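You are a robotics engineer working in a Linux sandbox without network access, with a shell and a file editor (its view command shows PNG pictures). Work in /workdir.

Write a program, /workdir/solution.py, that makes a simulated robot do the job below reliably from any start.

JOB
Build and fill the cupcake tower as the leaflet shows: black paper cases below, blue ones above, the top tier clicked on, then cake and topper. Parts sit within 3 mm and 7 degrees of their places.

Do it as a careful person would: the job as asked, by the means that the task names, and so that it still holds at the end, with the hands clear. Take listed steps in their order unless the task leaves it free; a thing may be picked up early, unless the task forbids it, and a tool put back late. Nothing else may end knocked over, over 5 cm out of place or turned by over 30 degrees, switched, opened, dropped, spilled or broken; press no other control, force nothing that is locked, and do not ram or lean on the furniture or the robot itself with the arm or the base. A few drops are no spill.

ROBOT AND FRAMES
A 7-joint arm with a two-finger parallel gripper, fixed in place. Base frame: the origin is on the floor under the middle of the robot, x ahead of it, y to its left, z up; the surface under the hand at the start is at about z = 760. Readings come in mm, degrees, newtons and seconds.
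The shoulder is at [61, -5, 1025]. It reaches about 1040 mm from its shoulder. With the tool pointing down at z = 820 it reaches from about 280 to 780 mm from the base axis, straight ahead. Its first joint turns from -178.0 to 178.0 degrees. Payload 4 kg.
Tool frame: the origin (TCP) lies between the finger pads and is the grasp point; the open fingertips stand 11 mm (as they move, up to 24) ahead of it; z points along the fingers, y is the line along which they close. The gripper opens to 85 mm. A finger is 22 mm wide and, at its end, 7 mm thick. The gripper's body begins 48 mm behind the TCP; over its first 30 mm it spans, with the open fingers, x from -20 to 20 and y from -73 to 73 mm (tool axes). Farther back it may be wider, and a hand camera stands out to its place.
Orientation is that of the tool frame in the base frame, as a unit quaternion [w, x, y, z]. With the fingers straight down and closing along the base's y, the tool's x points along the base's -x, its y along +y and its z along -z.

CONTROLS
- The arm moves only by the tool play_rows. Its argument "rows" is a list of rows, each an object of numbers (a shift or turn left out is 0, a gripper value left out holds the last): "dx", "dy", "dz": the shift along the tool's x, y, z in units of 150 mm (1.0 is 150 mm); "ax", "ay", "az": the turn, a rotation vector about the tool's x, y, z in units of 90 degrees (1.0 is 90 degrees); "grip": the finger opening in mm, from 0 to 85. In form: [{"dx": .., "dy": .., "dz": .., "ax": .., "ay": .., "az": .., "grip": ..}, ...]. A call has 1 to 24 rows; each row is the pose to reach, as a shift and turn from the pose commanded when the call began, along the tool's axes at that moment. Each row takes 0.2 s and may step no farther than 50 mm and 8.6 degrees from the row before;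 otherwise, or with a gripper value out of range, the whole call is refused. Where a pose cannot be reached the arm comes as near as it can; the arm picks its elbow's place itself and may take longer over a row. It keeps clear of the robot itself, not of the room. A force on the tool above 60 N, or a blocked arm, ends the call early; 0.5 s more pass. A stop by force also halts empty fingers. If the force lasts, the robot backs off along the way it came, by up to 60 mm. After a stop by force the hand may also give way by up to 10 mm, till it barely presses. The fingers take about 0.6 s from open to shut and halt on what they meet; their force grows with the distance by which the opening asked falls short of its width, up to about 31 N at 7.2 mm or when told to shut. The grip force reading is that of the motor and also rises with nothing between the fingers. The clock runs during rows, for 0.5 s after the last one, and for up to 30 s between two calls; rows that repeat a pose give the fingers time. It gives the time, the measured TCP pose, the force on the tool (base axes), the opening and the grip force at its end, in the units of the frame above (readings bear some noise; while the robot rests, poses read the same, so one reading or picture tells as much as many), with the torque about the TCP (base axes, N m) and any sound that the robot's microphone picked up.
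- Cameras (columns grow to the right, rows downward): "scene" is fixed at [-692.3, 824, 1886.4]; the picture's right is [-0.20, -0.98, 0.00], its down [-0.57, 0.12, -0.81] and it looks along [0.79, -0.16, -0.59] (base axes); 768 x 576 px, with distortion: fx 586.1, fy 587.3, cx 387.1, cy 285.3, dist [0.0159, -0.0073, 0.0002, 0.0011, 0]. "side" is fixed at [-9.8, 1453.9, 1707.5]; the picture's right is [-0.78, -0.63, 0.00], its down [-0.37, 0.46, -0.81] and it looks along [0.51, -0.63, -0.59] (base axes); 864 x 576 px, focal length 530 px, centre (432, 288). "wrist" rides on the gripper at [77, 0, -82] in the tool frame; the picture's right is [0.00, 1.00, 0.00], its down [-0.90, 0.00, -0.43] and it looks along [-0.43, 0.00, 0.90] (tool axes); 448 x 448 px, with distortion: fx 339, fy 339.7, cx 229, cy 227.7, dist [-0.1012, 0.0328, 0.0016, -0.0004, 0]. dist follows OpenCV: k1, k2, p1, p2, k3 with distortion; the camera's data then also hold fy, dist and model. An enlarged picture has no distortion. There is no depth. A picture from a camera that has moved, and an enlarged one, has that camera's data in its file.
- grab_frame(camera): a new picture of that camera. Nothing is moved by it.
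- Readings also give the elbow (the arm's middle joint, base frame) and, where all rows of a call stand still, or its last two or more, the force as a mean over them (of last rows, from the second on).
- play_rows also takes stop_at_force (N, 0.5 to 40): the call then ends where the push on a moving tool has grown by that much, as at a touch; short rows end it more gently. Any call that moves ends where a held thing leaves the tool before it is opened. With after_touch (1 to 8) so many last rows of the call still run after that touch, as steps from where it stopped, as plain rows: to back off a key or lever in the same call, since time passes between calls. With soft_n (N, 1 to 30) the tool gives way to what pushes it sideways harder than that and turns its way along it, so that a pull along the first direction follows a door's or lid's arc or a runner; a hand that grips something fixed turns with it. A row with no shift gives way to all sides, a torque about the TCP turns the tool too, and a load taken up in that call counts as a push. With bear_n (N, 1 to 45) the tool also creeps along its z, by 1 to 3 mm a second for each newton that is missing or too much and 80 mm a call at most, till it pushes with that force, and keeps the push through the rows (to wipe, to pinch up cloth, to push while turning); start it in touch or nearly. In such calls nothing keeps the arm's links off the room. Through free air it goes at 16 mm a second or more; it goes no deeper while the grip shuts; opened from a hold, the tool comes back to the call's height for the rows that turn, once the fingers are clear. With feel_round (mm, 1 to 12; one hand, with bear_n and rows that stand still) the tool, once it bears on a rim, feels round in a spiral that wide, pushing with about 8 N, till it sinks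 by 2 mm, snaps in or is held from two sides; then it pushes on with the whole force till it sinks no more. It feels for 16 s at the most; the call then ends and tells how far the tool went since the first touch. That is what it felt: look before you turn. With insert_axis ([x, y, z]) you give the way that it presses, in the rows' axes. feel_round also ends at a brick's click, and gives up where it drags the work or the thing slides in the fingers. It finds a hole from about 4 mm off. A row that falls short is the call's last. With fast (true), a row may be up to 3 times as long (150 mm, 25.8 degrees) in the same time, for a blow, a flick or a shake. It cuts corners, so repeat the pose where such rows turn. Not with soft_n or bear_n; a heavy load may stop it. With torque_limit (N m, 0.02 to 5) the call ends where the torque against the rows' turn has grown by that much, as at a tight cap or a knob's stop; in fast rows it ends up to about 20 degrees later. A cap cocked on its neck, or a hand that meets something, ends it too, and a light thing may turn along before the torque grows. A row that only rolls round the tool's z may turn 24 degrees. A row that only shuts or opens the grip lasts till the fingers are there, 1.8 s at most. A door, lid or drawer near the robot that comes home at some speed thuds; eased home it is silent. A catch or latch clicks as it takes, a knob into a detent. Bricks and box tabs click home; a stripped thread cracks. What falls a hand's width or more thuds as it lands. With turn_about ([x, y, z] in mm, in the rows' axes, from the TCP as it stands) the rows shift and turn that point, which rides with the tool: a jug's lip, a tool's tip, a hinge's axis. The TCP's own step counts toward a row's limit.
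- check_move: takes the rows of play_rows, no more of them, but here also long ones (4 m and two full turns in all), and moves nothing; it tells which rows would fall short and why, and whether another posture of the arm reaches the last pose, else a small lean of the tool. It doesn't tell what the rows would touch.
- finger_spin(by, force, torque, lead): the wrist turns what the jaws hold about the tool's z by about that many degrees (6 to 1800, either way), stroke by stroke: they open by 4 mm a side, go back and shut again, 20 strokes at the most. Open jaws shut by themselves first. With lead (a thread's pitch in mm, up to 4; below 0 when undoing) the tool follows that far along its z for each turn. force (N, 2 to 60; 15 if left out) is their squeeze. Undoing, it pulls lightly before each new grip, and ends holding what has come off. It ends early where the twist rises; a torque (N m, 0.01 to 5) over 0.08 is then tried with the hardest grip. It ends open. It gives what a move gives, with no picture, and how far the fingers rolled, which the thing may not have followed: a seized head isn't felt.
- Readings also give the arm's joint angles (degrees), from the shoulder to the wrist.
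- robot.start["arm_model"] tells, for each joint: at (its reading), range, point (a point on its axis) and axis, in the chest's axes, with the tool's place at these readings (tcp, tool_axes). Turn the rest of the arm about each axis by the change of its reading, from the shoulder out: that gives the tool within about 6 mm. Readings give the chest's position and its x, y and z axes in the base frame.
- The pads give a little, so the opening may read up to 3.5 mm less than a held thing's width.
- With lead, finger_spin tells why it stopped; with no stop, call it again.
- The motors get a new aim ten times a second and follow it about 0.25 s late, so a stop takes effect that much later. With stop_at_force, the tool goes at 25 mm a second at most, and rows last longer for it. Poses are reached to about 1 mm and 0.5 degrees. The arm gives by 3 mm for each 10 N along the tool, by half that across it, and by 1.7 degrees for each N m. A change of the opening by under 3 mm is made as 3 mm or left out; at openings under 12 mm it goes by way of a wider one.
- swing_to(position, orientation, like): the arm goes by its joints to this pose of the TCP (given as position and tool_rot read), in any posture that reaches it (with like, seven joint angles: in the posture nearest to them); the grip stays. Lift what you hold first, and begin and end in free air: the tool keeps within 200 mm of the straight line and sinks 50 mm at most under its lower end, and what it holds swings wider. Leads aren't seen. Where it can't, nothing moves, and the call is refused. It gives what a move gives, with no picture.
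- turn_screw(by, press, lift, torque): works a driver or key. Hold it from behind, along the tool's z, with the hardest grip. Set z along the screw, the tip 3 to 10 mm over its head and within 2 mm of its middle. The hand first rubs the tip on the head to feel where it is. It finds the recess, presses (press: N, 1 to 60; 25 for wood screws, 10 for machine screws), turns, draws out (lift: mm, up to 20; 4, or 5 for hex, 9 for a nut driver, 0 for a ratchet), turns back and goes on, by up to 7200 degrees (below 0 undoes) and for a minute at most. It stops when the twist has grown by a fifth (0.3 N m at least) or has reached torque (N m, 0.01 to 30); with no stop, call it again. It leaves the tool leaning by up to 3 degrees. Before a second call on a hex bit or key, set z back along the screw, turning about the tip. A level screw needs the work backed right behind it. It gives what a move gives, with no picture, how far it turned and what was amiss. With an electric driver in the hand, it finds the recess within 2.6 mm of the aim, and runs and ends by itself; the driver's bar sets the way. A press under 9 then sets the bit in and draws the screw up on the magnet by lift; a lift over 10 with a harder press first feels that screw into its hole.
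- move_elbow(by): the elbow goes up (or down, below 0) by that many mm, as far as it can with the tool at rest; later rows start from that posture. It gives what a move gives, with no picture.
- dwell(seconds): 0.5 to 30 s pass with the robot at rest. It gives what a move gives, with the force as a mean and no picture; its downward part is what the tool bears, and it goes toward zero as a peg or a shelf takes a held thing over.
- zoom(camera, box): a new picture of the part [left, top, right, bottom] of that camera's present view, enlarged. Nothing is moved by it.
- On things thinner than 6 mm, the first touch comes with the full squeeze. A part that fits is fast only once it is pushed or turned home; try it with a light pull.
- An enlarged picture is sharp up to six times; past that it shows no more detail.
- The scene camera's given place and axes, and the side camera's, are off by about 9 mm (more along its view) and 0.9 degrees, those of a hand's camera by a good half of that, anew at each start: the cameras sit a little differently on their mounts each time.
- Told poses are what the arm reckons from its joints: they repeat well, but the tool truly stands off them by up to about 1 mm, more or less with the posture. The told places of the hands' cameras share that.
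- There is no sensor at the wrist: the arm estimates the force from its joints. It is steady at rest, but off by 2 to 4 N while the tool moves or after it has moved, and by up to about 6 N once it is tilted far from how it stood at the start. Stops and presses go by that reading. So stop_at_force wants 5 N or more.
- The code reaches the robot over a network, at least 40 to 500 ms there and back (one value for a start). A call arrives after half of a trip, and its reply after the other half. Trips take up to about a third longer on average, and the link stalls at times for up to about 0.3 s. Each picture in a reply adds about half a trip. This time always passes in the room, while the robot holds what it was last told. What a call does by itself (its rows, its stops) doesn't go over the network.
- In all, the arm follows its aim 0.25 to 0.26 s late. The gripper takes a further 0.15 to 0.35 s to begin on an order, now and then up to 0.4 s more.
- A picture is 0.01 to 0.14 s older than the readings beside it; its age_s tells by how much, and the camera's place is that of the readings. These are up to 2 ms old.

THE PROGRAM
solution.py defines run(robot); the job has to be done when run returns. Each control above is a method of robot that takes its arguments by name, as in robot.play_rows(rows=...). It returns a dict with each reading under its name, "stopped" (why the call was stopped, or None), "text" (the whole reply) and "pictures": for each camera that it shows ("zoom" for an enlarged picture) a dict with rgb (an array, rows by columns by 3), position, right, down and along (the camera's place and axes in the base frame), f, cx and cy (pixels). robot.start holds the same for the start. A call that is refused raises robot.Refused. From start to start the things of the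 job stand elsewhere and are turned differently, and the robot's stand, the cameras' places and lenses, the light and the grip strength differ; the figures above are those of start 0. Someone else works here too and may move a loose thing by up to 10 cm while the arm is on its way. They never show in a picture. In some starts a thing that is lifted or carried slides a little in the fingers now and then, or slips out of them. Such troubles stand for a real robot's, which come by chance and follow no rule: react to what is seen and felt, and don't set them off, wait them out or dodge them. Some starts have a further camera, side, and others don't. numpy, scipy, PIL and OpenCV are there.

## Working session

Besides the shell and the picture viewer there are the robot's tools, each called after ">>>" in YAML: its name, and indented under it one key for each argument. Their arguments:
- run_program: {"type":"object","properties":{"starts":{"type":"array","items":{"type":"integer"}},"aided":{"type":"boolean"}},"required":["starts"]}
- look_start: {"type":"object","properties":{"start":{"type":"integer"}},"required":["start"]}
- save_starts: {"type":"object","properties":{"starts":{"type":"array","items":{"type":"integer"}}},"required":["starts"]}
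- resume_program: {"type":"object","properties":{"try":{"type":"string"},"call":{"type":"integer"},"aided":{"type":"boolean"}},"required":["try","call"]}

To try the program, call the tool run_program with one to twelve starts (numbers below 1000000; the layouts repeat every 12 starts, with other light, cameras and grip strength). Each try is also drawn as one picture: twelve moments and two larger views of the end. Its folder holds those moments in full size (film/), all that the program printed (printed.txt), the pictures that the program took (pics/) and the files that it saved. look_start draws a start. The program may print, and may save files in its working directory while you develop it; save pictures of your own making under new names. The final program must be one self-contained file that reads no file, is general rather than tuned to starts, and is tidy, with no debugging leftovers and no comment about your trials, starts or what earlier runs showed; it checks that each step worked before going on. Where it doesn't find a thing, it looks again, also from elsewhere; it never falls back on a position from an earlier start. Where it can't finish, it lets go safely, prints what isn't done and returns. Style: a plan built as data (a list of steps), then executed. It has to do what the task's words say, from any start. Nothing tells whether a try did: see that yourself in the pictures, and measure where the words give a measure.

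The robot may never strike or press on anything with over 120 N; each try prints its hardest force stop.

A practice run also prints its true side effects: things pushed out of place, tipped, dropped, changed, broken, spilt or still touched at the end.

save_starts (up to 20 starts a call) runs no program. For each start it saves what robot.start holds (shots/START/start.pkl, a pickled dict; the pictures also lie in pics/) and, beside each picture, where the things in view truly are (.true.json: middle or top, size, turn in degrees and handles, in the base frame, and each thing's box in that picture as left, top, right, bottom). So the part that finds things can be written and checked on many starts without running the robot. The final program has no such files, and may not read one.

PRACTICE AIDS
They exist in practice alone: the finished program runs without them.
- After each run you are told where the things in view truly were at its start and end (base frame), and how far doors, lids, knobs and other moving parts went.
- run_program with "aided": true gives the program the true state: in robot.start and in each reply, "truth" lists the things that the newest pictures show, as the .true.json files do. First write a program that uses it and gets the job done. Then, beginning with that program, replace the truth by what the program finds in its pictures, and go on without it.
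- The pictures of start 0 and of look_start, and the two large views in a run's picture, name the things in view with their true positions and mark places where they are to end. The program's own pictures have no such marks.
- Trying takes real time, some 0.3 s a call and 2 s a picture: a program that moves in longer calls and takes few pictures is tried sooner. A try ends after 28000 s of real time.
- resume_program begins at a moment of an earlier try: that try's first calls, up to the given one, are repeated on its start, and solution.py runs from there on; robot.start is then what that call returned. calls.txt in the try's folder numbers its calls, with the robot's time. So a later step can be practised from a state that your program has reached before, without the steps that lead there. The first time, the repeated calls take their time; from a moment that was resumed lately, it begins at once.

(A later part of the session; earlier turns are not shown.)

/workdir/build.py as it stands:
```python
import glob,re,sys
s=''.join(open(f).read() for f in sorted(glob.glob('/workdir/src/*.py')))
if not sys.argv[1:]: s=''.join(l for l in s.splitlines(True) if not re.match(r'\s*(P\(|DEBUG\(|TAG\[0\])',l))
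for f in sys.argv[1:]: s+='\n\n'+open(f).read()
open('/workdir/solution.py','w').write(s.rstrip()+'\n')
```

```bash
cd /workdir && python3 build.py && python3 lint.py; wc solution.py; sed -n 1,520p solution.py
```

```text
once []
undefined set()
long [484]
 1768 11646 90908 solution.py
"""Builds and fills the cupcake tower.

The leaflet is a list of steps (make_plan). Each part is found, and followed in the fingers, by fitting its shape to
enlarged pictures from the hand's camera; a step counts as done once its part is seen to sit right.
"""
import copy
import itertools
from collections import Counter
from contextlib import suppress
from dataclasses import dataclass, field, replace
from functools import cached_property

import cv2
import numpy as np
from scipy.ndimage import distance_transform_edt, gaussian_filter1d, map_coordinates
from scipy.spatial.transform import Rotation

# ---------------------------------------------------------------- poses (4 x 4; mm, degrees)

X, Y, Z = np.eye(3)


def pose(at=(0, 0, 0), turn=(0, 0, 0)):
    """A pose from a place and a rotation vector."""
    T = np.eye(4)
    T[:3, :3] = Rotation.from_rotvec(np.asarray(turn, float), degrees=True).as_matrix()
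    T[:3, 3] = at
    return T


def spin(angle):
    return pose(turn=Z * angle)


def placed(T, at):
    """The orientation of T at another place."""
    T = T.copy()
    T[:3, 3] = at
    return T


def raised(T, height):
    return placed(T, T[:3, 3] + Z * height)


def inv(T):
    return np.linalg.inv(T)


def apply(T, points):
    return np.asarray(points, float) @ T[:3, :3].T + T[:3, 3]


def turn_of(T):
    return Rotation.from_matrix(T[:3, :3]).as_rotvec(degrees=True)


def mended(T):
    """The true pose that is nearest to a slightly skewed one."""
    return pose(T[:3, 3], turn_of(T))


def norm(v):
    return np.linalg.norm(v, axis=-1)


def unit(v):
    return v / np.maximum(norm(v), 1e-9)[..., None]


def angle_between(a, b):
    return np.degrees(2 * np.arctan2(norm(unit(a) - unit(b)), norm(unit(a) + unit(b))))


def tilt_of(T):
    return angle_between(T[:3, 2], Z)


def bearing(v):
    return np.degrees(np.arctan2(v[1], v[0]))


def heading(angle):
    angle = np.radians(angle)
    return np.stack([np.cos(angle), np.sin(angle), np.zeros_like(angle)], -1)


def wrap(angle, period=360.0):
    return (angle + period / 2) % period - period / 2


def aligned(T, axis):
    """T turned the shortest way, in place, so that its z lies along the axis."""
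    turn = unit(np.cross(T[:3, 2], axis) + 1e-9 * T[:3, 0]) * angle_between(T[:3, 2], axis)
    return placed(pose(turn=turn) @ T, T[:3, 3])


def around(centre, radius, step):
    """Places on a level grid within the radius."""
    steps = np.arange(-(radius // step), radius // step + 1) * step
    offsets = np.stack(np.meshgrid(steps, steps, 0), -1).reshape(-1, 3)
    return centre + offsets[norm(offsets) <= radius]


def outside(*gaps):
    """Distance to a body from the distances to its square-set faces."""
    gaps = np.stack(gaps)
    return np.sqrt(np.sum(np.maximum(gaps, 0) ** 2, 0)) + np.minimum(gaps.max(0), 0)


# ---------------------------------------------------------------- shapes

WHITE, RED, SKY, NAVY, BLACK, TAN, FLORAL, SHADE, BACKGROUND, CLOTH, UNKNOWN, TRIM = range(12)
PAINT = np.array([(225, 220, 215), (205, 35, 35), (130, 180, 210), (25, 30, 75), (35, 30, 35), (270, 225, 155),
                  (95, 125, 180), (150, 145, 140), (110, 120, 125), (15, 100, 240), (0, 0, 0), (0, 0, 0)], float)
PAINT = np.c_[PAINT, 130 * (np.arange(len(PAINT)) == FLORAL)]       # red, green, blue and how patterned it is
FLORAL_ON_SKY = np.array([2.3, -4.6, 2.3, .05])                     # in any light, a well is greener than a blue case


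class Lathe:
    """A turned surface: corners (radius, height, colour of the stretch that follows), about the z of a frame.

    holes: (x, y, radius) of what is cut out. stripes: the width in degrees of four red stripes.
    """

    def __init__(self, corners, frame=np.eye(4), holes=(), stripes=0.0):
        corners = np.array(corners, float)
        self.corners, self.colours = corners[:, :2], corners[:-1, 2].astype(int)
        self.frame, self.into = frame, inv(frame)
        self.holes, self.stripes = holes, stripes

    def cast(self, eye, rays):
        """Distance to the first hit of each ray, and the colour there."""
        o, d = apply(self.into, eye), (rays @ self.into[:3, :3].T)[:, None, :]
        start, step = self.corners[:-1], np.diff(self.corners, axis=0)
        nr, nz = unit(step)[:, 1], -unit(step)[:, 0]
        level = nr * start[:, 0] + nz * start[:, 1]
        rest = level - nz * o[2]
        a = nr ** 2 * (d[..., 0] ** 2 + d[..., 1] ** 2) - (nz * d[..., 2]) ** 2
        b = nr ** 2 * (o[0] * d[..., 0] + o[1] * d[..., 1]) + rest * nz * d[..., 2]
        c = nr ** 2 * (o[0] ** 2 + o[1] ** 2) - rest ** 2
        root = np.sqrt(np.maximum(b * b - a * c, 0))
        t = np.stack([-b - root, -b + root]) / np.where(np.abs(a) < 1e-12, 1e-12, a)
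        x, y, z = (o[k] + t * d[..., k] for k in range(3))
        r = np.hypot(x, y)
        share = ((r - start[:, 0]) * step[:, 0] + (z - start[:, 1]) * step[:, 1]) / norm(step) ** 2
        hit = (t > 0) & (share >= 0) & (share <= 1) & (np.abs(nr * r + nz * z - level) < 1e-2)
        for hx, hy, radius in self.holes:
            hit &= np.hypot(x - hx, y - hy) > radius
        t = np.where(hit, t, np.inf).min(axis=0)
        depth, colour = t.min(axis=1), self.colours[t.argmin(axis=1)]
        if self.stripes:
            p = o + np.where(np.isfinite(depth), depth, 0)[:, None] * d[:, 0]
            colour = np.where(np.abs(wrap(bearing(p.T), 90)) < self.stripes / 2, RED, colour)
        return depth, colour

    def edges(self, eye, spacing):
        """Where edges may show from the eye: rows of (place along the profile, azimuth, runs round the axis)."""
        o, rows = apply(self.into, eye), []
        for i, (r, _) in enumerate(self.corners):
            count = int(min(2 * np.pi * r / spacing, 120))
            rows += [(i, 2 * np.pi * k / count, 1) for k in range(count)]
        for i, (start, step) in enumerate(zip(self.corners, np.diff(self.corners, axis=0))):
            if abs(step[1]) > 1e-6:
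                reach = (start[0] + step[0] / step[1] * (o[2] - start[1])) / max(np.hypot(o[0], o[1]), 1e-6)
                count = int(round(norm(step) / spacing)) * (abs(reach) < 1)
                rows += [(i + (k + .5) / count, np.arctan2(o[1], o[0]) + side * np.arccos(reach), 0)
                         for k in range(count) for side in (-1, 1)]
            if self.stripes:
                rows += [(i + .5, np.radians(90 * k + side * self.stripes / 2), 0) for k in range(4) for side in (-1, 1)]
        return np.array(rows).reshape(-1, 3)

    def points(self, along, azimuth):
        r, z = (np.interp(along, np.arange(len(self.corners)), column) for column in self.corners.T)
        return apply(self.frame, np.stack([r * np.cos(azimuth), r * np.sin(azimuth), z], -1))


def cast(lathes, T, eye, rays):
    """First hits of rays on a shape that stands at T."""
    depth, colour = np.full(len(rays), np.inf), np.full(len(rays), BACKGROUND)
    eye, rays = apply(inv(T), eye), rays @ inv(T)[:3, :3].T
    for lathe in lathes:
        d, c = lathe.cast(eye, rays)
        depth, colour = np.minimum(d, depth), np.where(d < depth, c, colour)
    return depth, colour


# ---------------------------------------------------------------- the parts (origin under the middle, z up)

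WELL_RADIUS, WELL_DEPTH, PEG_SIDE, PEG_HEIGHT = 19.4, 5.0, 14.0, 12.0


@dataclass
class Hold:
    """Where the fingers take a part."""
    height: float
    width: float
    dip: float              # how far the fingertips reach past that height
    squeeze: float = 0.0    # the opening that is asked for
    sides: tuple = None     # the turns about its axis from which it can be taken; None: any
    rolls: tuple = (0,)     # a ring between the fingers can roll, and can be taken rolled by so much
    shifts: tuple = (0,)    # how far from the middle of the fingers it may be taken
    gape: float = None      # the opening with which the fingers come to it


@dataclass(eq=False)
class Kind:
    name: str
    lathes: list            # how it looks
    solids: list            # the room it takes: cylinders (radius, from height, to height)
    holds: tuple = ()       # the best one first
    rests: tuple = ()       # how else than upright it may rest: (tilt, height of the origin, turn about its axis)
    yaws: tuple = (0,)      # the turns about its axis at which its outline differs
    beads: list = None      # red spots on top, which show how it is turned
    soft: bool = False
    twins: tuple = ()       # other poses in which it looks much the same

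    @property
    def shows_turn(self):
        return len(self.yaws) > 1 or self.beads is not None

    @property
    def height(self):
        return max(top for _, _, top in self.solids)

    @property
    def size(self):
        return np.hypot(max(radius for radius, _, _ in self.solids), self.height / 2)

    def twins_of(self, T):
        """The other poses that a lying part could be mistaken to have."""
        return [T @ twin for twin in self.twins if tilt_of(T) > 45 and tilt_of(T @ twin) < 110]


@dataclass(eq=False)
class Thing:
    kind: Kind
    pose: np.ndarray
    seated: bool = False

    @property
    def middle(self):
        return apply(self.pose, Z * self.kind.height / 2)

    def distance(self, points):
        """How far the points are outside it."""
        p = apply(inv(self.pose), points)
        r = np.hypot(p[..., 0], p[..., 1])
        return np.min([outside(r - radius, np.abs(p[..., 2] - (low + high) / 2) - (high - low) / 2)
                       for radius, low, high in self.kind.solids], axis=0)

    def hull(self, margin=0.0):
        """Points all over it."""
        return apply(self.pose, [r * heading(a) + Z * z for radius, low, high in self.kind.solids
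                                 for r in np.arange(radius + margin, 0, -22) for z in (low, (low + high) / 2, high + margin)
                                 for a in np.linspace(0, 360, max(6, int(r / 2.5)), endpoint=False)])


def wells(count, radius, first):
    return [radius * heading(first + 360 / count * k) for k in range(count)]


def square_peg(height):
    return [(10, height, UNKNOWN), (10, height + PEG_HEIGHT, UNKNOWN), (0, height + PEG_HEIGHT, UNKNOWN)]


def plate(radius, low, high):
    return [(0, low, SHADE), (radius, low, RED), (radius, high, RED), (radius - .45, high, WHITE)]


def tier(radius, top, hub, places):
    body = plate(radius, top - 10, top) + [(16.5, top, UNKNOWN), (16.5, hub, UNKNOWN)] + square_peg(hub)
    well = [(0, top - WELL_DEPTH, SKY), (WELL_RADIUS, top - WELL_DEPTH, SHADE), (WELL_RADIUS, top, SHADE)]
    return [Lathe(body, holes=[(x, y, WELL_RADIUS) for x, y, _ in places])] + [Lathe(well, pose(p)) for p in places]


def pillar(name, band, peg):
    body = [(0, 0, SHADE), (16, 0, WHITE), (16, 16, WHITE), (13.5, 20.5, WHITE), (13.5, 26.1, band),
            (13.5, 42.1, WHITE), (13.5, 51.8, WHITE), (16, 56, WHITE), (16, 62.2, WHITE)]
    return Kind(name, [Lathe(body + peg)], [(16, 0, 62), (10, 62, peg[-1][1])], [Hold(59, 32, 19)], [(90, 16, 0)],
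                twins=[pose(Z * 68.2, X * 180)])


def cupcake(name, case, icing):
    paper = [(0, .5, case), (17.95, .5, case), (22.35, 28.4, icing), (0, 28.4, icing)]
    swirl = [(20, -3, icing), (22.5, 2.3, icing), (21.2, 5.2, icing), (16.7, 10.5, UNKNOWN), (17, 17, UNKNOWN),
             (12, 20, TRIM), (0, 20, TRIM)]
    rope = np.array([(-3.3, 3.65, 50.05), (1, 11.65, 50), (6.5, -2.1, 47.5), (13.3, -8.7, 43.5)])
    return Kind(name, [Lathe(paper), Lathe(swirl, pose((-.75, 0, 30), (5, -.8, 0)))], [(23, 0, 40), (19, 40, 55)],
                [Hold(30, 45, 16, 40.7)], [(81, 17.5, 0), (125, 39, 0)], beads=rope, soft=True)


def life_ring():
    tube = [(13 + 5 * x, 4.05 * y, WHITE) for x, y, _ in heading(np.arange(10, 371, 20))]
    stick = [(0, 0, WHITE), (2, 0, WHITE), (2, 5, UNKNOWN), (2, 18, WHITE), (2, 33, WHITE)]       # partly in a stand
    return [Lathe(tube, pose(Z * 50, X * 90) @ spin(45), stripes=40), Lathe(stick)]


BOTTOM_WELLS, MIDDLE_WELLS = wells(6, 76.1, 0), wells(4, 52.1, 45)
BOTTOM = Kind("bottom tier", tier(104.65, 28, 36, BOTTOM_WELLS), [(105, 0, 28), (16, 28, 36), (10, 36, 48)],
              yaws=range(0, 60, 12))
MIDDLE = Kind("middle tier", tier(78.6, 10, 24, MIDDLE_WELLS), [(79, 0, 10), (16, 10, 24), (10, 24, 36)],
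              [Hold(19, 32, 6)], yaws=range(0, 90, 15))
TOP = Kind("top tier", [Lathe(plate(42.5, 12, 20) + [(6.4, 20, WHITE), (6.4, 38, WHITE), (4.4, 40, WHITE), (0, 40, WHITE)])],
           [(16, 0, 12), (43, 12, 20), (6.4, 20, 40)], [Hold(33, 13, 10)], [(25, 0, 0)])
RED_PILLAR = pillar("red banded pillar", RED, square_peg(62.2))
BLUE_PILLAR = pillar("blue banded pillar", NAVY, [(6.6, 62.2, WHITE), (6.6, 69, WHITE), (4.6, 71.2, WHITE), (0, 71.2, WHITE)])
CHOCOLATE = cupcake("cupcake in a black case", BLACK, TAN)
VANILLA = cupcake("cupcake in a blue case", FLORAL, WHITE)
CAKE = Kind("cake", [Lathe([(0, 0, SHADE), (27.55, 0, UNKNOWN), (29.5, 1.5, UNKNOWN), (28.9, 2.6, SHADE), (27.55, 3.9, WHITE),
                            (27.55, 39, WHITE), (26, 42.5, WHITE), (23, 44, WHITE), (2.55, 44, BLACK), (0, 44, BLACK)])],
            [(28.5, 0, 44)], [Hold(26, 55, 16, 49.5)], [(14, 3, 0), (90, 27.5, 0)], soft=True)
TOPPER = Kind("topper", life_ring(), [(2, 0, 32), (18, 32, 68)],
              [Hold(50, 8.3, 14, 3, (0, 180)), Hold(50, 36, 8, 31, (90, 270), (0, 15, -15)),
               Hold(50, 36, 2, 31, (90, 270), (0, 15, -15, 30, -30, 45, -45), (0, 9, -9))],
              [(88, 3, 90), (76, 4, 0)], range(0, 180, 22),
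              twins=[pose(Z * 50, Y * turn) @ pose(-Z * 50) for turn in (90, 180, 270)])


# ---------------------------------------------------------------- pictures

class View:
    """An enlarged (so undistorted) picture with its camera."""

    def __init__(self, picture, mount=np.eye(4), hidden=(), white=None, blur=4.0):
        self.told = np.eye(4)
        axes = np.array([picture[k] for k in ("right", "down", "along")], float).T
        self.told[:3, :3], self.told[:3, 3] = Rotation.from_matrix(axes).as_matrix(), picture["position"]
        self.camera = self.told @ mount
        self.f, self.centre = picture["f"], np.array([picture["cx"], picture["cy"]]) - .5
        self.rgb = np.ascontiguousarray(picture["rgb"])
        self.white, self.blur = self.palest() if white is None else white, blur
        self.open = np.zeros(self.rgb.shape[:2], np.uint8)
        self.open[3:-3, 3:-3] = 1
        for corners in hidden:
            self.open[self.covered(corners)] = 0

    def covered(self, corners):
        """The pixels on which the convex body with these corners lies."""
        hull = cv2.convexHull(np.int32(np.clip(self.project(corners), -2e4, 2e4)))
        return cv2.fillConvexPoly(np.zeros(self.open.shape, np.uint8), hull, 1) > 0

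    def without(self, things, ground=None):
        """A copy in which the things are blanked out; the ground, a thing as well, passes for table in it."""
        view = copy.copy(self)
        view.open, view.likeness = self.open.copy(), self.likeness.copy()
        for thing in things:
            view.open[self.covered(thing.hull(3))] = 0
        if ground is not None:
            view.likeness[self.covered(ground.hull()), BACKGROUND] = 255
        return view

    @property
    def eye(self):
        return self.camera[:3, 3]

    def project(self, points, camera=None):
        p = apply(inv(self.camera if camera is None else camera), points)
        return self.centre + self.f * p[..., :2] / np.maximum(p[..., 2:], 1.0)

    def rays(self, pixels):
        d = (pixels - self.centre) / self.f
        return unit(np.concatenate([d, np.ones_like(d[..., :1])], -1)) @ self.camera[:3, :3].T

    def index(self, pixels):
        h, w = self.open.shape
        return np.clip(pixels[..., 1] + .5, 0, h - 1).astype(int), np.clip(pixels[..., 0] + .5, 0, w - 1).astype(int)

    def shows(self, pixels):
        return self.open[self.index(pixels)] > 0

    def colours(self, pixels):
        where = [pixels[..., 1], pixels[..., 0]]
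        return np.stack([map_coordinates(self.rgb[..., k], where, np.float32, order=1, mode="nearest")
                         for k in range(3)], -1)

    def palest(self):
        """The colour cast, from the palest pixels that aren't burnt out."""
        rgb = self.rgb[::3, ::3].reshape(-1, 3)
        rgb = rgb[rgb.max(axis=1) < 250]
        white = rgb[rgb.min(axis=1) >= np.percentile(rgb.min(axis=1), 90)].mean(axis=0) + 1
        return white / white.max()

    @cached_property
    def likeness(self):
        """For each pixel and each colour of the shapes, how alike they are (0 to 255); also for cloth and wood."""
        def ramp(value, none, full):
            return np.clip((value - none) / (full - none), 0, 1)

        def near(mask, spread=1):
            return ramp(cv2.GaussianBlur(mask, (0, 0), spread * self.blur), 0, .12)

        rgb = cv2.GaussianBlur(self.rgb, (0, 0), .9).astype(np.float32)
        r, g, b = np.moveaxis(rgb / self.white.astype(np.float32) + 12, -1, 0)
        red_burnt, burnt = ramp(rgb[..., 0], 240, 252), ramp(rgb[..., :2].min(axis=2), 240, 252)
        g = np.maximum(g, burnt * b)                # what is burnt out is at least as strong as the other colours suggest
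        r = np.maximum(r, red_burnt * (g + .7 * np.maximum(g - b, 0)))
        light = np.maximum(np.maximum(r, g), b)
        warm, green = (r - b) / light, (g - (r + b) / 2) / light
        dimmed = light / (1 + .45 * near(burnt, 2))         # beside burnt-out spots, dark things look lighter
        like = {WHITE: ramp(warm, -.3, -.15) * ramp(warm, .33, .2) * ramp(light, 85, 125) * ramp(green, -.15, -.07),
                RED: ramp(green, -.04, -.13) * ramp(warm, .1, .3),
                SKY: ramp(warm, -.65, -.55) * ramp(warm, -.12, -.22) * ramp(green, -.04, -.01) * ramp(light, 80, 115),
                NAVY: ramp(dimmed, 165, 115) * ramp(warm, .3, .15) * ramp(green, 0, -.04),
                BLACK: ramp(dimmed, 135, 90) * ramp(warm, -.45, -.15),
                FLORAL: ramp(warm, -.72, -.58) * ramp(warm, .12, -.05) * ramp(light, 40, 65),
                TAN: ramp(warm, .17, .3) * ramp(green, -.13, -.06) * ramp(light, 65, 95),
                CLOTH: ramp(warm, -.45, -.6)}
        like[UNKNOWN] = near(ramp(np.maximum(like[CLOTH], like[TAN]), .5, .2))
        like[TAN] = np.maximum(like[TAN], .6 * burnt)
        like[BACKGROUND] = np.maximum(like[CLOTH], like[TAN])
        like[TRIM] = near(like[RED]) * near(ramp(dimmed, 125, 85) * (1 - like[RED]) * (1 - like[CLOTH]))
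        return np.stack([np.uint8(255 * like.get(colour, 0 * light)) for colour in range(len(PAINT))], -1)


def share(views, points, colour):
    """How much the points look like the colour, as a mean over the views that show them."""
    total, count = np.zeros((2, *points.shape[:-1]))
    for view in views:
        index = view.index(view.project(points))
        total += view.open[index] * (view.likeness[(*index, colour)] / 255)
        count += view.open[index]
    return total / np.maximum(count, 1)


def trace(view, lathes, T, others, pixels):
    """What the model shows at the pixels: distance to the shape, and colour; UNKNOWN where others are in front."""
    rays = view.rays(pixels)
    depth, colour = cast(lathes, T, view.eye, rays)
    own = np.isfinite(depth)
    nearest = depth
    for other in others:
        d, c = cast(other.kind.lathes, other.pose, view.eye, rays)
        colour, own = np.where(d < nearest, c, colour), own & (d >= nearest)
        nearest = np.minimum(d, nearest)
    return nearest, np.where(view.shows(pixels), colour, UNKNOWN), own


def open_edges(view, lathes, T, others, spacing):
    """The edges of a shape at T that nothing hides: points on the shape, pixels, normals, pixels per mm."""
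    eye = apply(inv(T), view.eye)
    rows = [lathe.edges(eye, spacing) for lathe in lathes]
    points = np.vstack([lathe.points(e[:, 0], e[:, 1]) for lathe, e in zip(lathes, rows)])
    onward = np.vstack([lathe.points(e[:, 0] + .01 * (1 - e[:, 2]), e[:, 1] + .01 * e[:, 2])
                        for lathe, e in zip(lathes, rows)])
    pixels = view.project(apply(T, points))
    normals = unit(view.project(apply(T, onward)) - pixels)[:, ::-1] * [1, -1]
    distance = norm(apply(T, points) - view.eye)
    scale = (view.f / distance)[:, None]
    keep = view.shows(pixels) & (trace(view, lathes, T, others, pixels)[0] > distance - 1.5)
    for other in others:
        keep &= other.distance(apply(T, points)) > -2
    return points[keep], pixels[keep], normals[keep], scale[keep]


def sharpness(views, kind, T):
    """How well a shape's edges show by light and shade alone, as they do on a ground of its own colour."""
    steps = []
    for view in views:
        _, pixels, normals, scale = open_edges(view, kind.lathes, T, (), 1.0)
        lines = pixels[:, None] + np.linspace(-1, 1, 9)[:, None] * (scale * normals)[:, None]
        grey = np.log(view.colours(lines).mean(axis=2) + 20)
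        steps.append(np.abs(grey[:, 2:] - grey[:, :-2]).max(axis=1))
    return np.minimum(np.concatenate(steps), .1).mean()


def outline(view, lathes, T, others=(), spacing=2.0):
    """The edges at which a shape at T should show a step in colour: as open_edges, with those steps."""
    points, pixels, normals, scale = open_edges(view, lathes, T, others, spacing)
    depths, (a, far_a, b, far_b), _ = zip(*(trace(view, lathes, T, others, pixels + gap * scale * normals)
                                            for gap in (.06, .8, -.06, -.8)))
    for side, colours in ((1, (a, far_a)), (-1, (b, far_b))):
        beyond = view.likeness[view.index(pixels + side * (spacing + 1) * scale * normals)]
        ground = np.select([beyond[:, CLOTH] > 128, beyond[:, WHITE] > 200], [CLOTH, WHITE], BACKGROUND)
        for colour in colours:
            colour[:] = np.where(colour == BACKGROUND, ground, colour)
    near_step, far_step = PAINT[a] - PAINT[b], PAINT[far_a] - PAINT[far_b]
    wood_step = np.subtract(*(PAINT[np.where(colour == BACKGROUND, TAN, colour)] for colour in (a, b)))
    steps = np.stack([unit(near_step + far_step), .7 * unit(wood_step)], 1)     # wood may be brighter than a shaded part
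    blue_on_blue = (np.minimum(a, b) == SKY) & (np.maximum(a, b) == FLORAL)
    steps[blue_on_blue] = np.sign(near_step[blue_on_blue, 3])[:, None, None] * FLORAL_ON_SKY
    lit = np.maximum(*(view.colours(pixels + side * scale * normals).max(axis=1) for side in (1, -1))) > 40
    good = lit & (np.max([a, b, far_a, far_b], axis=0) < UNKNOWN) & (np.minimum(norm(near_step), norm(far_step)) > 70)
    good &= (angle_between(near_step, far_step) < 42) & (~blue_on_blue | (np.maximum(*depths[::2]) > np.minimum(*depths[::2]) + 10))
    return points[good], pixels[good], normals[good], steps[good], scale[good, 0]


def find_edges(view, pixels, normals, steps, scale, reach):
    """Searches across each expected edge; gives the offset (pixels) and the strength of the best step in colour."""
    half = max(reach * np.median(scale), 2.5)
    pitch = max(half / 16, .5)
    offsets = np.arange(-int(half / pitch) - 6, int(half / pitch) + 7) * pitch
    along = normals[:, ::-1] * [1, -1] * np.maximum(.5 * scale, 1)[:, None]
    lines = pixels[:, None] + offsets[:, None] * normals[:, None]
    patterned = steps[:, 0, 3] != 0
    most = 4 if patterned.any() else 1
    band = np.array([view.colours(lines + k * along[:, None]) for k in range(-most, most + 1)])
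    profile = np.dstack([band[most - 1:most + 2].mean(axis=0), 2.5 * band[..., 0].std(axis=0)])
    profile[patterned, :, :3] = band[:, patterned].mean(axis=0)
    width = max(1.0, 1.5 * pitch) / pitch
    contrast = np.einsum("nkc,nsc->snk", profile, steps)
    slope = gaussian_filter1d(contrast, width, order=1, mode="nearest").max(axis=0) * width * 2.5
    peaks = (slope >= np.roll(slope, 1, 1)) & (slope >= np.roll(slope, -1, 1)) & (np.abs(offsets) <= half)
    rated = np.where(peaks & view.shows(lines), np.minimum(slope, 90 + .2 * slope), 0) * np.exp(-(offsets / half) ** 2)
    best, n = np.clip(rated.argmax(axis=1), 1, len(offsets) - 2), np.arange(len(pixels))
    low, mid, high = slope[n, best - 1], slope[n, best], slope[n, best + 1]
    shift = np.clip(.5 * (high - low) / np.maximum(2 * mid - low - high, 1e-6), -1, 1)
    return offsets[best] + shift * pitch, np.where(rated[n, best] > 0, mid, 0)


def match_edges(view, kind, T, others, reach):
    """Points of the shape, the pixels at which they are found, the normals, pixels per mm, and which were found."""
    spacing = np.clip(reach * .6, 2.5 * norm(T[:3, 3] - view.eye) / view.f, kind.size / 8)
    points, pixels, normals, steps, scale = outline(view, kind.lathes, T, others, spacing)
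    offset, strength = find_edges(view, pixels, normals, steps, scale, reach) if len(points) else (scale, scale)
    return points, pixels + offset[:, None] * normals, normals, scale, strength > 16


def match_beads(view, kind, T):
    """The same for the beads; each counts as several edge points along both axes of the picture."""
```

```bash
cd /workdir && sed -n 520,1200p solution.py | head -470
```

```text
    """The same for the beads; each counts as several edge points along both axes of the picture."""
    eye = apply(inv(T), view.eye)
    whole = view.shows(view.project(apply(T, around(kind.beads[:, None], 3, 3)))).all(axis=1)
    beads = kind.beads[whole & (unit(eye - kind.beads)[:, 2] > .55)]
    pixels, scale = view.project(apply(T, beads)), view.f / norm(eye - beads)
    disc = around(np.zeros(3), 3.9, .3)[:, :2] * scale[:, None, None]
    for _ in range(5):
        red = view.likeness[(*view.index(pixels[:, None] + disc), RED)] / 255
        pixels = pixels + np.sum(disc * red[..., None], axis=1) / (red.sum(axis=1)[:, None] + 1)
    rows = np.repeat(np.arange(len(beads)), 8)
    return beads[rows], pixels[rows], np.eye(2)[np.arange(len(rows)) % 2], scale[rows], red.mean(axis=1)[rows] > .1


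def bead_turn(views, kind, T, reach):
    """The turn about its axis with which a shape's beads show best, the shape being up to so far from T."""
    yaws, shifts = np.arange(0, 360, 5), around(np.zeros(3), min(reach, 6), 1.2)
    points = np.array([apply(T @ spin(yaw), kind.beads + shifts[:, None]) for yaw in yaws])
    scores = np.max(share(views, points, RED).mean(axis=2) - .02 * norm(shifts), axis=1)
    scores = gaussian_filter1d(scores, 1, mode="wrap")
    return yaws[scores.argmax()] * (scores.max() > scores[0] + .1)


def nudged(T, frame, change):
    """T shifted and turned by six numbers along the axes, and about the origin, of a frame."""
    return frame @ pose(change[:3], change[3:6]) @ inv(frame) @ T


def fit(views, kind, T, frame, slack, reaches, others=(), mount=None):
    """Moves a shape until its edges meet those in the views.

    slack: how far each of the six numbers of the change is expected to go. With a mount, the camera's place
    on the hand is fitted too. Gives the pose, the share of the expected edges that were met (not a number
    if the shape is hidden), and the mount.
    """
    slack = np.r_[slack, [8, 8, 12, 1, 1, 1] if mount is not None else []]
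    free, change, met = slack > 0, np.zeros(len(slack)), 0.0

    def spread(values):
        full = np.zeros(len(slack))
        full[free] = values * slack[free]
        return full

    def camera(view, change):
        return view.camera if mount is None else view.told @ mount @ pose(change[6:9], change[9:])

    for reach in reaches:
        matches = []
        if kind.beads is not None and 1 < reach < 6:
            T = T @ spin(bead_turn(views, kind, nudged(T, frame, change), reach))
        for view in views:
            view.camera = camera(view, change)
            matches.append((view, *match_edges(view, kind, nudged(T, frame, change), others, reach)))
            if kind.beads is not None and reach < 6:
                matches.append((view, *match_beads(view, kind, nudged(T, frame, change))))
        seen = np.concatenate([[], *(m[-1] for m in matches)]) > 0
        if seen.sum() < 6:
            met = 0.0 if len(seen) > 12 else np.nan
            continue

        def misses(values):
            change = spread(values)
            S = nudged(T, frame, change)
            return np.concatenate([np.sum((view.project(apply(S, points), camera(view, change)) - found) * normals, 1) / scale
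                                   for view, points, found, normals, scale, _ in matches])

        values, noise = change[free] / slack[free], max(reach / 4, .2)
        for _ in range(5):
            miss = misses(values)
            J = np.stack([(misses(values + 1e-3 * e) - miss) * 1e3 for e in np.eye(len(values))], 1)
            weight = seen / (1 + (miss / noise) ** 2) / (3 * noise) ** 2
            values = values - np.linalg.solve(J.T * weight @ J + np.eye(len(values)), J.T * weight @ miss + values)
        change = spread(values)
        tolerance = np.concatenate([.45 + .6 / m[4] for m in matches])
        met = np.mean(seen & (np.abs(misses(values)) < tolerance))
    if mount is not None:
        for view in views:
            view.camera = camera(view, change)
        mount = mount @ pose(change[6:9], change[9:])
    return nudged(T, frame, change), met, mount


# ---------------------------------------------------------------- finding the parts

def rate(views, kind, stance, places, ring=True, samples=17):
    """How well a part fits the colours of the views, from 0 to 1, with its middle over each of the places.

    stance: its pose with the middle over the origin. ring: the table should show all round it.
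    """
    hits, counts = np.zeros((2, len(places), len(PAINT)))
    middles = places + apply(stance, Z * kind.height / 2)
    steps = np.linspace(-1, 1, samples) * (kind.size + 6)
    square = np.stack(np.meshgrid(steps, steps), -1).reshape(-1, 2)
    for view in views:
        pixels = view.project(middles)
        depth = apply(inv(view.camera), middles)[:, 2]
        shown = np.flatnonzero(view.shows(pixels) & (depth > 60) & (view.f * kind.size / depth > 22))
        tiles = np.floor(pixels[shown] / (.2 * view.f)) @ [1, 1000]
        for tile in np.unique(tiles):
            group = shown[tiles == tile]
            model = group[norm(pixels[group] - pixels[group].mean(axis=0)).argmin()]
            offsets = square * view.f / depth[model] * norm(middles[model] - view.eye) / depth[model]
            colour = cast(kind.lathes, pose(places[model]) @ stance, view.eye, view.rays(pixels[model] + offsets))[1]
            near = cv2.dilate(np.uint8(colour != BACKGROUND).reshape(samples, -1), np.ones((1 + 2 * ring,) * 2)).ravel() > 0
            used = near & (colour != UNKNOWN) & (colour != SHADE)
            index = view.index(pixels[group, None] + offsets[used])
            sort = np.eye(len(PAINT))[colour[used]]
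            counts[group] += view.open[index] @ sort
            hits[group] += view.open[index] * (view.likeness[(*index, colour[used])] / 255) @ sort
    weight = counts / (counts + 4 + .06 * counts.sum(axis=1, keepdims=True))
    score = np.exp(np.sum(weight * np.log(.02 + hits / np.maximum(counts, 1)), 1) / np.maximum(weight.sum(axis=1), 1e-6))
    return score * (counts.sum(axis=1) > 25)


def stances(kind, rest=None):
    """The turns of a part that stands upright, or rests in another way, with its middle over the origin."""
    if rest is None:
        return [spin(yaw) for yaw in kind.yaws]
    tilt, height, roll = rest
    ways = [spin(yaw) @ pose(Z * height, Y * tilt) @ spin(roll) for yaw in range(0, 360, 20 if tilt > 45 else 45)]
    return [pose(apply(way, Z * kind.height / 2) * [-1, -1, 0]) @ way for way in ways]


def guesses(views, kind, places, most, rest=None):
    """The likeliest poses of a part over the places."""
    ways = stances(kind, rest)
    places = places[share(views, places + apply(ways[0], Z * kind.height * (.5 if rest else .7)), UNKNOWN) > .6]
    if not len(places):
        return []
    scores = np.array([rate(views, kind, way, places) for way in ways])
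    best, found = scores.max(axis=0), []
    while len(found) < most and best.max() > .42:
        i = best.argmax()
        found.append(pose(places[i]) @ ways[scores[:, i].argmax()])
        best[norm(places - places[i]) < .8 * kind.size] = 0
    return found


def refine(views, kind, T, others, slack=(6, 6, 5, 6, 6, 10), reaches=(9, 5, 2.5, 1.2)):
    """A part's pose, fitted to the nearest views, and how sure that is, from 0 to 1."""
    middle = apply(T, Z * kind.height / 2)
    if len(views) > 2:
        views = [view for view in views if view.shows(view.project(middle))]
        views = sorted(views, key=lambda view: norm(view.eye - middle))[:4]
    others = [other for other in others if norm(other.middle - middle) < other.kind.size + kind.size + 40]
    return fit(views, kind, T, placed(T, middle), np.array(slack) * [1, 1, 1, 1, 1, kind.shows_turn], reaches, others)[:2]


def overlap(a, b):
    return min(a.distance(b.hull()).min(), b.distance(a.hull()).min()) < -12 or norm(a.middle - b.middle) < 20


def find(grounds, wanted, known, earlier=()):
    """Looks for so many parts of each kind; gives the sure finds, and the best doubtful ones for those still missing.

    grounds: (views, places) of the table and of other tops. A part is first sought where it was earlier.
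    """
    found, maybe = [], []

    def missing():
        return wanted - Counter(thing.kind for thing in found)

    def consider(views, kind, poses):
        swung = [nudged(T, pose(Thing(kind, T).middle), np.r_[0, 0, 0, Z * turn])
                 for T in poses if tilt_of(T) > 45 and kind.soft for turn in (25, -25)]
        for T in poses + swung + [twin for T in poses for twin in kind.twins_of(T)]:
            T, met = refine(views, kind, T, known + found)
            alike = rate(views, kind, T, np.zeros((1, 3)))[0]
            if met > 0:
                maybe.append((met, alike, Thing(kind, T)))

    def accept(least_met, least_alike=.55):
        for met, alike, thing in sorted(maybe, key=lambda entry: -entry[0] * entry[1] ** 2):
            if met > least_met and alike > least_alike and missing()[thing.kind]:
                if not any(overlap(thing, other) for other in known + found):
                    found.append(thing)

    for thing in earlier:
        consider(grounds[0][0], thing.kind, [thing.pose])
    accept(.58)
    for (views, places), upright in itertools.product(grounds, (True, False)):
        for thing in known + found:
            places = places[thing.distance(places + Z * 15) > 5]
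        for kind, count in missing().items():
            for rest in [None] if upright else kind.rests:
                consider(views, kind, guesses(views, kind, places, count + 5, rest))
        accept(.62 if upright else .55)
    sure = len(found)
    accept(.35)
    accept(.5, .4)
    return found[:sure], found[sure:]


def peg_scores(views, T, yaws):
    """How strongly the edges of a square peg that stands at T show, for each turn of it."""
    half, top = PEG_SIDE / 2, PEG_HEIGHT
    s = np.linspace(-.8, .8, 9)[:, None]
    # each edge: its middle, half its length, and the normals of the two faces that meet there
    edges = [((half - 1.5, 0, top), Y * (half - 1.5), Z, X + Z), ((half, 0, top - 1.5), Y * half, X + Z, X),
             ((half, 0, 0), Y * half, X, X), ((half, half, top / 2 - .8), Z * (top / 2 - .8), X, Y)]
    scores = np.zeros(len(yaws))
    for view in views:
        scale = view.f / norm(view.eye - T[:3, 3])
        grey = np.log(cv2.GaussianBlur(view.rgb.mean(axis=2), (0, 0), max(.15 * scale, .7)) + 20)
        for i, yaw in enumerate(yaws):
            for side in range(4):
                S = T @ spin(yaw + 90 * side)
                eye = apply(inv(S), view.eye)
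                for middle, run, *faces in edges:
                    line = view.project(apply(S, middle + s * run))
                    if max(unit(eye - middle) @ face for face in faces) > .05 and view.shows(line).all():
                        normal = unit(line[-1] - line[0])[::-1] * [1, -1]
                        band = line[:, None] + np.linspace(-.75, .75, 7)[:, None] * scale * normal
                        profile = map_coordinates(grey, [band[..., 1], band[..., 0]], order=1)
                        step = np.abs(np.median(profile[:, 2:] - profile[:, :-2], axis=0)).max()
                        scores[i] += np.sqrt(step) * norm(line[-1] - line[0]) / scale
    return scores


def leaflet_foot(views, centre):
    """The table's frame, from the straight edge between cloth and paper behind the bottom tier; and how clear that is."""
    def step(along, normal, at):
        points = at + along
        return share(views, points - 4 * normal, CLOTH) * share(views, points + 4 * normal, WHITE)

    angles, distances = bearing(centre) + np.arange(-80, 80), np.arange(110, 300, 2.0)
    normals = heading(angles)[:, None, None]
    scores = step(np.cross(normals, Z) * np.arange(-130, 131, 10)[:, None], normals,
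                  centre + normals * distances[:, None, None]).mean(axis=2)
    i, j = np.unravel_index(gaussian_filter1d(scores, 1).argmax(), scores.shape)
    table = pose(centre + heading(angles[i]) * distances[j], Z * (angles[i] - 90))
    aside = np.arange(-360, 361, 4.0)
    paper = step(aside[:, None] * table[:3, 0], table[:3, 1], table[:3, 3]) - .3
    middle = aside[np.convolve(paper, np.ones(int(LEAFLET_WIDTH / 4)), "same").argmax()]
    return table @ pose(X * middle), scores[i, j]


# ---------------------------------------------------------------- the hand, and room for it

DOWN = pose(turn=Y * 180)
LENS = np.array([[0, -.903, -.43, 77], [1, 0, 0, 0], [0, -.43, .903, -82], [0, 0, 0, 1]])
WIDE = 85.0


def tip_reach(opening):
    """How far the fingertips stand ahead of the TCP."""
    return np.sqrt(57.15 ** 2 - (opening / 2 - 5.6) ** 2) - 33.0


def finger_corners(opening):
    """Corner points of the two fingers in the tool frame."""
    tip = tip_reach(opening)
    return [np.array([(x * half, side * (opening / 2 + y), tip + z) for x in (-1, 1)
                      for half, y, z in ((12, -1, 1), (12, 8.5, 1), (13, 17, -38), (13, -1, -42))]) for side in (-1, 1)]


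def hand_balls(opening):
    """Balls (x, y, z, radius) that fill the fingers, the gripper, its camera and the wrist."""
    tip, half = tip_reach(opening), opening / 2
    finger = [(x, half + 4, tip - back, 4.3) for x in (-7.5, 0, 7.5) for back in (3.5, 11)]
    finger += [(x, half + 6, tip - back, 6.5) for x in (-5.5, 5.5) for back in (20, 31)]
    finger += [(0, half + 12, tip - 48, 16), (0, half + 13, tip - 68, 19), (0, half + 8, -80, 20), (0, 18, -72, 22),
               (62, 28, -140, 26)]
    body = [(0, 0, -108, 42), (86, 0, -98, 23), (60, 0, -118, 18), (-44, 0, -108, 29)]
    body += [(0, 0, -z, 48) for z in (150, 195, 240, 280, 315)]
    return np.array(body + [(x, side * y, z, r) for x, y, z, r in finger for side in (-1, 1)])


BOARD = 9.0                                         # thickness of the boards
LEAFLET_WIDTH, LEAFLET_HEIGHT, LEAFLET_LEAN = 420.0, 297.0, 28.0
BACKDROP = [(300, -40, 100), (0, 120, 260), (0, 300, 700)]      # decorations: from this far aside and back, this high
CRUISE = 90.0                                       # no loose part stands this high
MARGIN = 14.0                                       # the room that the hand leaves on its way
ROWS = 22                                           # poses in one call
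GRID = 5.0
STRIP = np.stack(np.meshgrid(np.arange(-680, 680, GRID), np.arange(-380, 0, GRID), 0, indexing="ij"), -1)[:, :, 0]


@dataclass
class Room:
    """What is known to stand about. The table's frame lies at the leaflet's foot: x to the right, y away."""
    level: float = 760.0
    table: np.ndarray = None
    cloth: np.ndarray = None        # over the strip before the leaflet: how far bare cloth reaches all round; below 0 off it
    things: list = field(default_factory=list)

    def clearance(self, poses, balls, ignore=()):
        """The least distance between the balls and anything else, for each pose of the tool."""
        poses = np.asarray(poses)
        p = np.einsum("nij,bj->nbi", poses[:, :3, :3], balls[:, :3]) + poses[:, None, :3, 3]
        gap = p[..., 2] - self.level
        if self.table is not None:
            x, y, z = np.moveaxis(apply(inv(self.table), p), -1, 0)
            lean = np.radians(LEAFLET_LEAN)
            gap = np.minimum(gap, outside(z * np.sin(lean) - y * np.cos(lean), np.abs(x) - LEAFLET_WIDTH / 2,
                                          z - LEAFLET_HEIGHT * np.cos(lean)))
            for aside, back, height in BACKDROP:
                gap = np.minimum(gap, outside(aside - np.abs(x), back - y, z - height))
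            if self.cloth is not None:
                cells = (np.stack([x, y]) - STRIP[0, 0, :2, None, None]) / GRID
                gap = np.minimum(gap, outside(map_coordinates(self.cloth, cells, order=1), z - BOARD))
        for thing in self.things:
            if thing not in ignore:
                gap = np.minimum(gap, thing.distance(p))
        return (gap - balls[:, 3]).min(axis=1)


def lean_and_yaw(T):
    """Splits a tool orientation into a yaw of the upright tool, and a lean about a level axis."""
    upright = aligned(T, -Z)
    return turn_of(T @ inv(upright)), bearing(-upright[:3, 0])


def tool(at, yaw, lean=(0, 0, 0)):
    """The tool pointing down with its camera looking toward the yaw, then leant."""
    return placed(pose(turn=lean) @ spin(yaw) @ DOWN, at)


def between(A, B, whole_turns=0, step=20.0):
    """Poses from A (left out) to B; turning and shifting go together."""
    (lean_a, yaw_a), (lean_b, yaw_b) = lean_and_yaw(A), lean_and_yaw(B)
    turn, shift = wrap(yaw_b - yaw_a) + 360 * whole_turns, B[:3, 3] - A[:3, 3]
    count = int(np.ceil(max(norm(shift) / step, (1.2 * abs(turn) + norm(lean_b - lean_a)) / 7.5, 1e-6)))
    return [tool(A[:3, 3] + shift * s, yaw_a + turn * s, lean_a + (lean_b - lean_a) * s)
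            for s in np.arange(1, count + 1) / count]


class Trouble(Exception):
    """A step has gone wrong; the scene has to be looked at again."""


class Slip(Trouble):
    """The held part has lost touch with the fingers, if only for a moment."""


class Arm:
    """Moves the tool, and knows what it can reach."""

    def __init__(self, robot, room):
        self.robot, self.room, self.load = robot, room, None
        model = robot.start["arm_model"]
        joints = np.array(model["point"])
        self.shoulder = np.array(robot.start["chest position"]) + [*joints[0, :2], joints[1, 2]]
        self.upper, self.fore = norm(joints[3] - joints[1]), norm(joints[5] - joints[3])
        self.hand = norm(np.array(model["tcp"]) - joints[5])
        self.read(robot.start)

    def read(self, reply, command=None):
        """Takes in a reply. Each move lands a little beside the commanded pose, so that one is tracked as well."""
        w, x, y, z = reply["tool_rot"]
        self.reply, self.opening = reply, min(reply["opening"], WIDE)
        self.pose = self.command = pose(reply["position"], Rotation.from_quat([x, y, z, w]).as_rotvec(degrees=True))
        if command is not None:
            miss = inv(command) @ self.pose
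            if norm(miss[:3, 3]) < 1.7 and norm(turn_of(miss)) < .8:
                self.command = command @ pose(.3 * miss[:3, 3], .3 * turn_of(miss))

    def posture(self, poses):
        """With the elbow up: the wrist's distance from the shoulder, and the last three joints' angles."""
        poses = np.asarray(poses)
        wrist = poses[:, :3, 3] - self.hand * poses[:, :3, 2] - self.shoulder
        span = norm(wrist)
        corner = np.arccos(np.clip((self.fore ** 2 + span ** 2 - self.upper ** 2) / (2 * self.fore * span), -1, 1))
        slope = np.arccos(wrist[:, 2] / span) + corner
        forearm = Rotation.from_euler("ZY", np.c_[np.arctan2(wrist[:, 1], wrist[:, 0]), slope])
        R = forearm.inv().as_matrix() @ poses[:, :3, :3]
        return (span, -np.degrees(np.arctan2(R[:, 1, 2], R[:, 0, 2])), np.degrees(np.arccos(np.clip(R[:, 2, 2], -1, 1))),
                -np.degrees(np.arctan2(-R[:, 2, 1], R[:, 2, 0])))

    def ease(self, poses, angles=None):
        """How far each pose is from the arm's limits (mm or degrees); below 0 it is out of reach."""
        span, twist, bend, roll = angles or self.posture(poses)
        return np.min([self.upper + self.fore - 3 - span, (span - 275) / 3, 150 - np.abs(twist), bend - 18, 114 - bend,
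                       162 - np.abs(roll)], axis=0)

    def can_follow(self, poses):
        span, twist, bend, roll = self.posture([self.pose, *poses])
        roll = np.unwrap(roll, period=360)
        roll -= 360 * np.round((roll[0] - self.reply["joint angles"][6]) / 360)
        ease = self.ease(None, (span, np.unwrap(twist, period=360), bend, roll))
        return ease.min() >= min(ease[0] - 3, -1.5)

    def carried(self):
        """The held part, if any, where it is now."""
        return [Thing(self.load.kind, self.pose @ self.load.pose)] if self.load else []

    def balls(self, opening=None):
        balls = hand_balls(self.opening if opening is None else opening)
        return balls if self.load is None else np.vstack([balls, np.pad(self.load.hull(), ((0, 0), (0, 1)))])

    def within_reach(self, T, most_bend=110.0):
        """T, drawn in toward the shoulder as far as the arm's length and the wrist's bend demand."""
        inward = unit((self.shoulder - apply(T, -Z * self.hand)) * [1, 1, 0])
        poses = [placed(T, T[:3, 3] + inward * distance) for distance in range(0, 500, 5)]
        span, _, bend, _ = self.posture(poses)
        return poses[np.argmax((span < self.upper + self.fore - 10) & (bend < most_bend))]

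    def route(self, goal, room_at_ends=MARGIN):
        """The lowest clear way to the goal that passes over all loose things, as legs of poses; None if there is none."""
        start, balls = self.command, self.balls()
        near_start, near_goal = np.minimum(self.room.clearance([start, goal], balls) - 1, room_at_ends)
        safe = [T[2, 3] + max(self.room.level + CRUISE - np.min(apply(T, balls[:, :3])[:, 2] - balls[:, 3]), 0)
                for T in (start, goal)]
        direct = norm(start[:2, 3] - goal[:2, 3]) < 30 or safe == [start[2, 3], goal[2, 3]]
        ways = [([start, goal], [max(min(near_start, near_goal), 1)])] * int(direct)
        for height in max(safe) + np.arange(0, 330, 25):
            over = [self.within_reach(raised(T, height - T[2, 3])) for T in (start, goal)]
            for upright in ([], [self.within_reach(aligned(T, -Z)) for T in over]):
                ways.append(([start, over[0], *upright, over[1], goal],
                             [near_start, *[MARGIN] * (1 + len(upright)), near_goal]))
        for (stops, margins), turns in itertools.product(ways, (0, 1, -1)):
            legs = [[A, *between(A, B, turns * (i == len(margins) // 2), 20 if self.load else 32)]
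                    for i, (A, B) in enumerate(zip(stops, stops[1:]))]
            if self.can_follow(sum(legs, [])) and all(self.room.clearance(leg, balls).min() >= margin
                                                      for leg, margin in zip(legs, margins)):
                return [leg[1:] for leg in legs if len(leg) > 2 or np.abs(leg[0] - leg[1]).max() > .01]
        return self.route(goal, 3) if room_at_ends > 3 else None

    def rows(self, poses, grip=None):
        return [dict(zip(("dx", "dy", "dz", "ax", "ay", "az"), np.r_[step[:3, 3] / 150, turn_of(step) / 90].tolist()),
                     **({} if grip is None else {"grip": float(grip)})) for step in inv(self.command) @ np.array(poses)]

    def play(self, poses, grip=None, **options):
        """Plays the poses; gives why that was stopped, or None."""
        for part in (poses[i:i + ROWS] for i in range(0, len(poses), ROWS)):
            reply = self.robot.play_rows(rows=self.rows(part, grip), **options)
            free = not reply["stopped"] and "bear_n" not in options
            self.read(reply, part[-1] if free else None)
            if reply["stopped"] or free and norm(self.pose[:3, 3] - part[-1][:3, 3]) > 12:
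                return reply["stopped"] or "it fell short"
        return None

    def slide(self, goal, step=12.0, **options):
        """A straight move."""
        return self.play(between(self.command, goal, step=step), **options)

    def feel(self, goal, force):
        """A straight move that ends at a touch. The force reading wavers, so it takes two stops in one place."""
        for _ in range(4):
            start = self.pose
            if not self.slide(goal, stop_at_force=force) or norm(self.pose[:3, 3] - goal[:3, 3]) < 2.5:
                return True
            if norm(self.pose[:3, 3] - start[:3, 3]) < 1.5:
                break
        return False

    def unmirror(self):
        """Swings the arm into its plain posture if its shoulder or wrist stands the other way round."""
        joints, toward = self.reply["joint angles"], bearing(self.pose[:3, 3] - self.shoulder)
        if (abs(wrap(joints[0] - toward)) > 95 or joints[5] < 0) and self.room.clearance([self.pose], self.balls())[0] > 80:
            roll = np.copysign(90, joints[6])
            goal = self.within_reach(tool(self.pose[:3, 3], toward - roll))
            x, y, z, w = Rotation.from_matrix(goal[:3, :3]).as_quat().tolist()
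            self.read(self.robot.swing_to(position=goal[:3, 3].tolist(), orientation=[w, x, y, z],
                                          like=[float(toward), 20, 0, 80, 0, 80, float(roll)]))

    def meets_mast(self, poses):
        """Whether the arm, where it is beside the mast on the robot's stand, would come too near that."""
        beside = self.reply["joint angles"][0] > 80 or bearing(self.pose[:3, 3] - self.shoulder) > 80
        return beside and "body" in self.robot.check_move(rows=self.rows(poses[:ROWS]))["text"]

    def sidestep(self):
        """Takes the arm forward, away from the mast; tells whether it could."""
        for shift in ([70, 0, -60], [50, 50, -40], [90, 0, 0], [60, 60, 0], [0, 60, -60]):
            way = between(self.command, pose(shift) @ self.command)
            free = self.can_follow(way) and self.room.clearance(way, self.balls()).min() > 2 * MARGIN
            if free and not self.meets_mast(way) and not self.play(way):
                return True
        return False

    def travel(self, goal, sidesteps=3):
```

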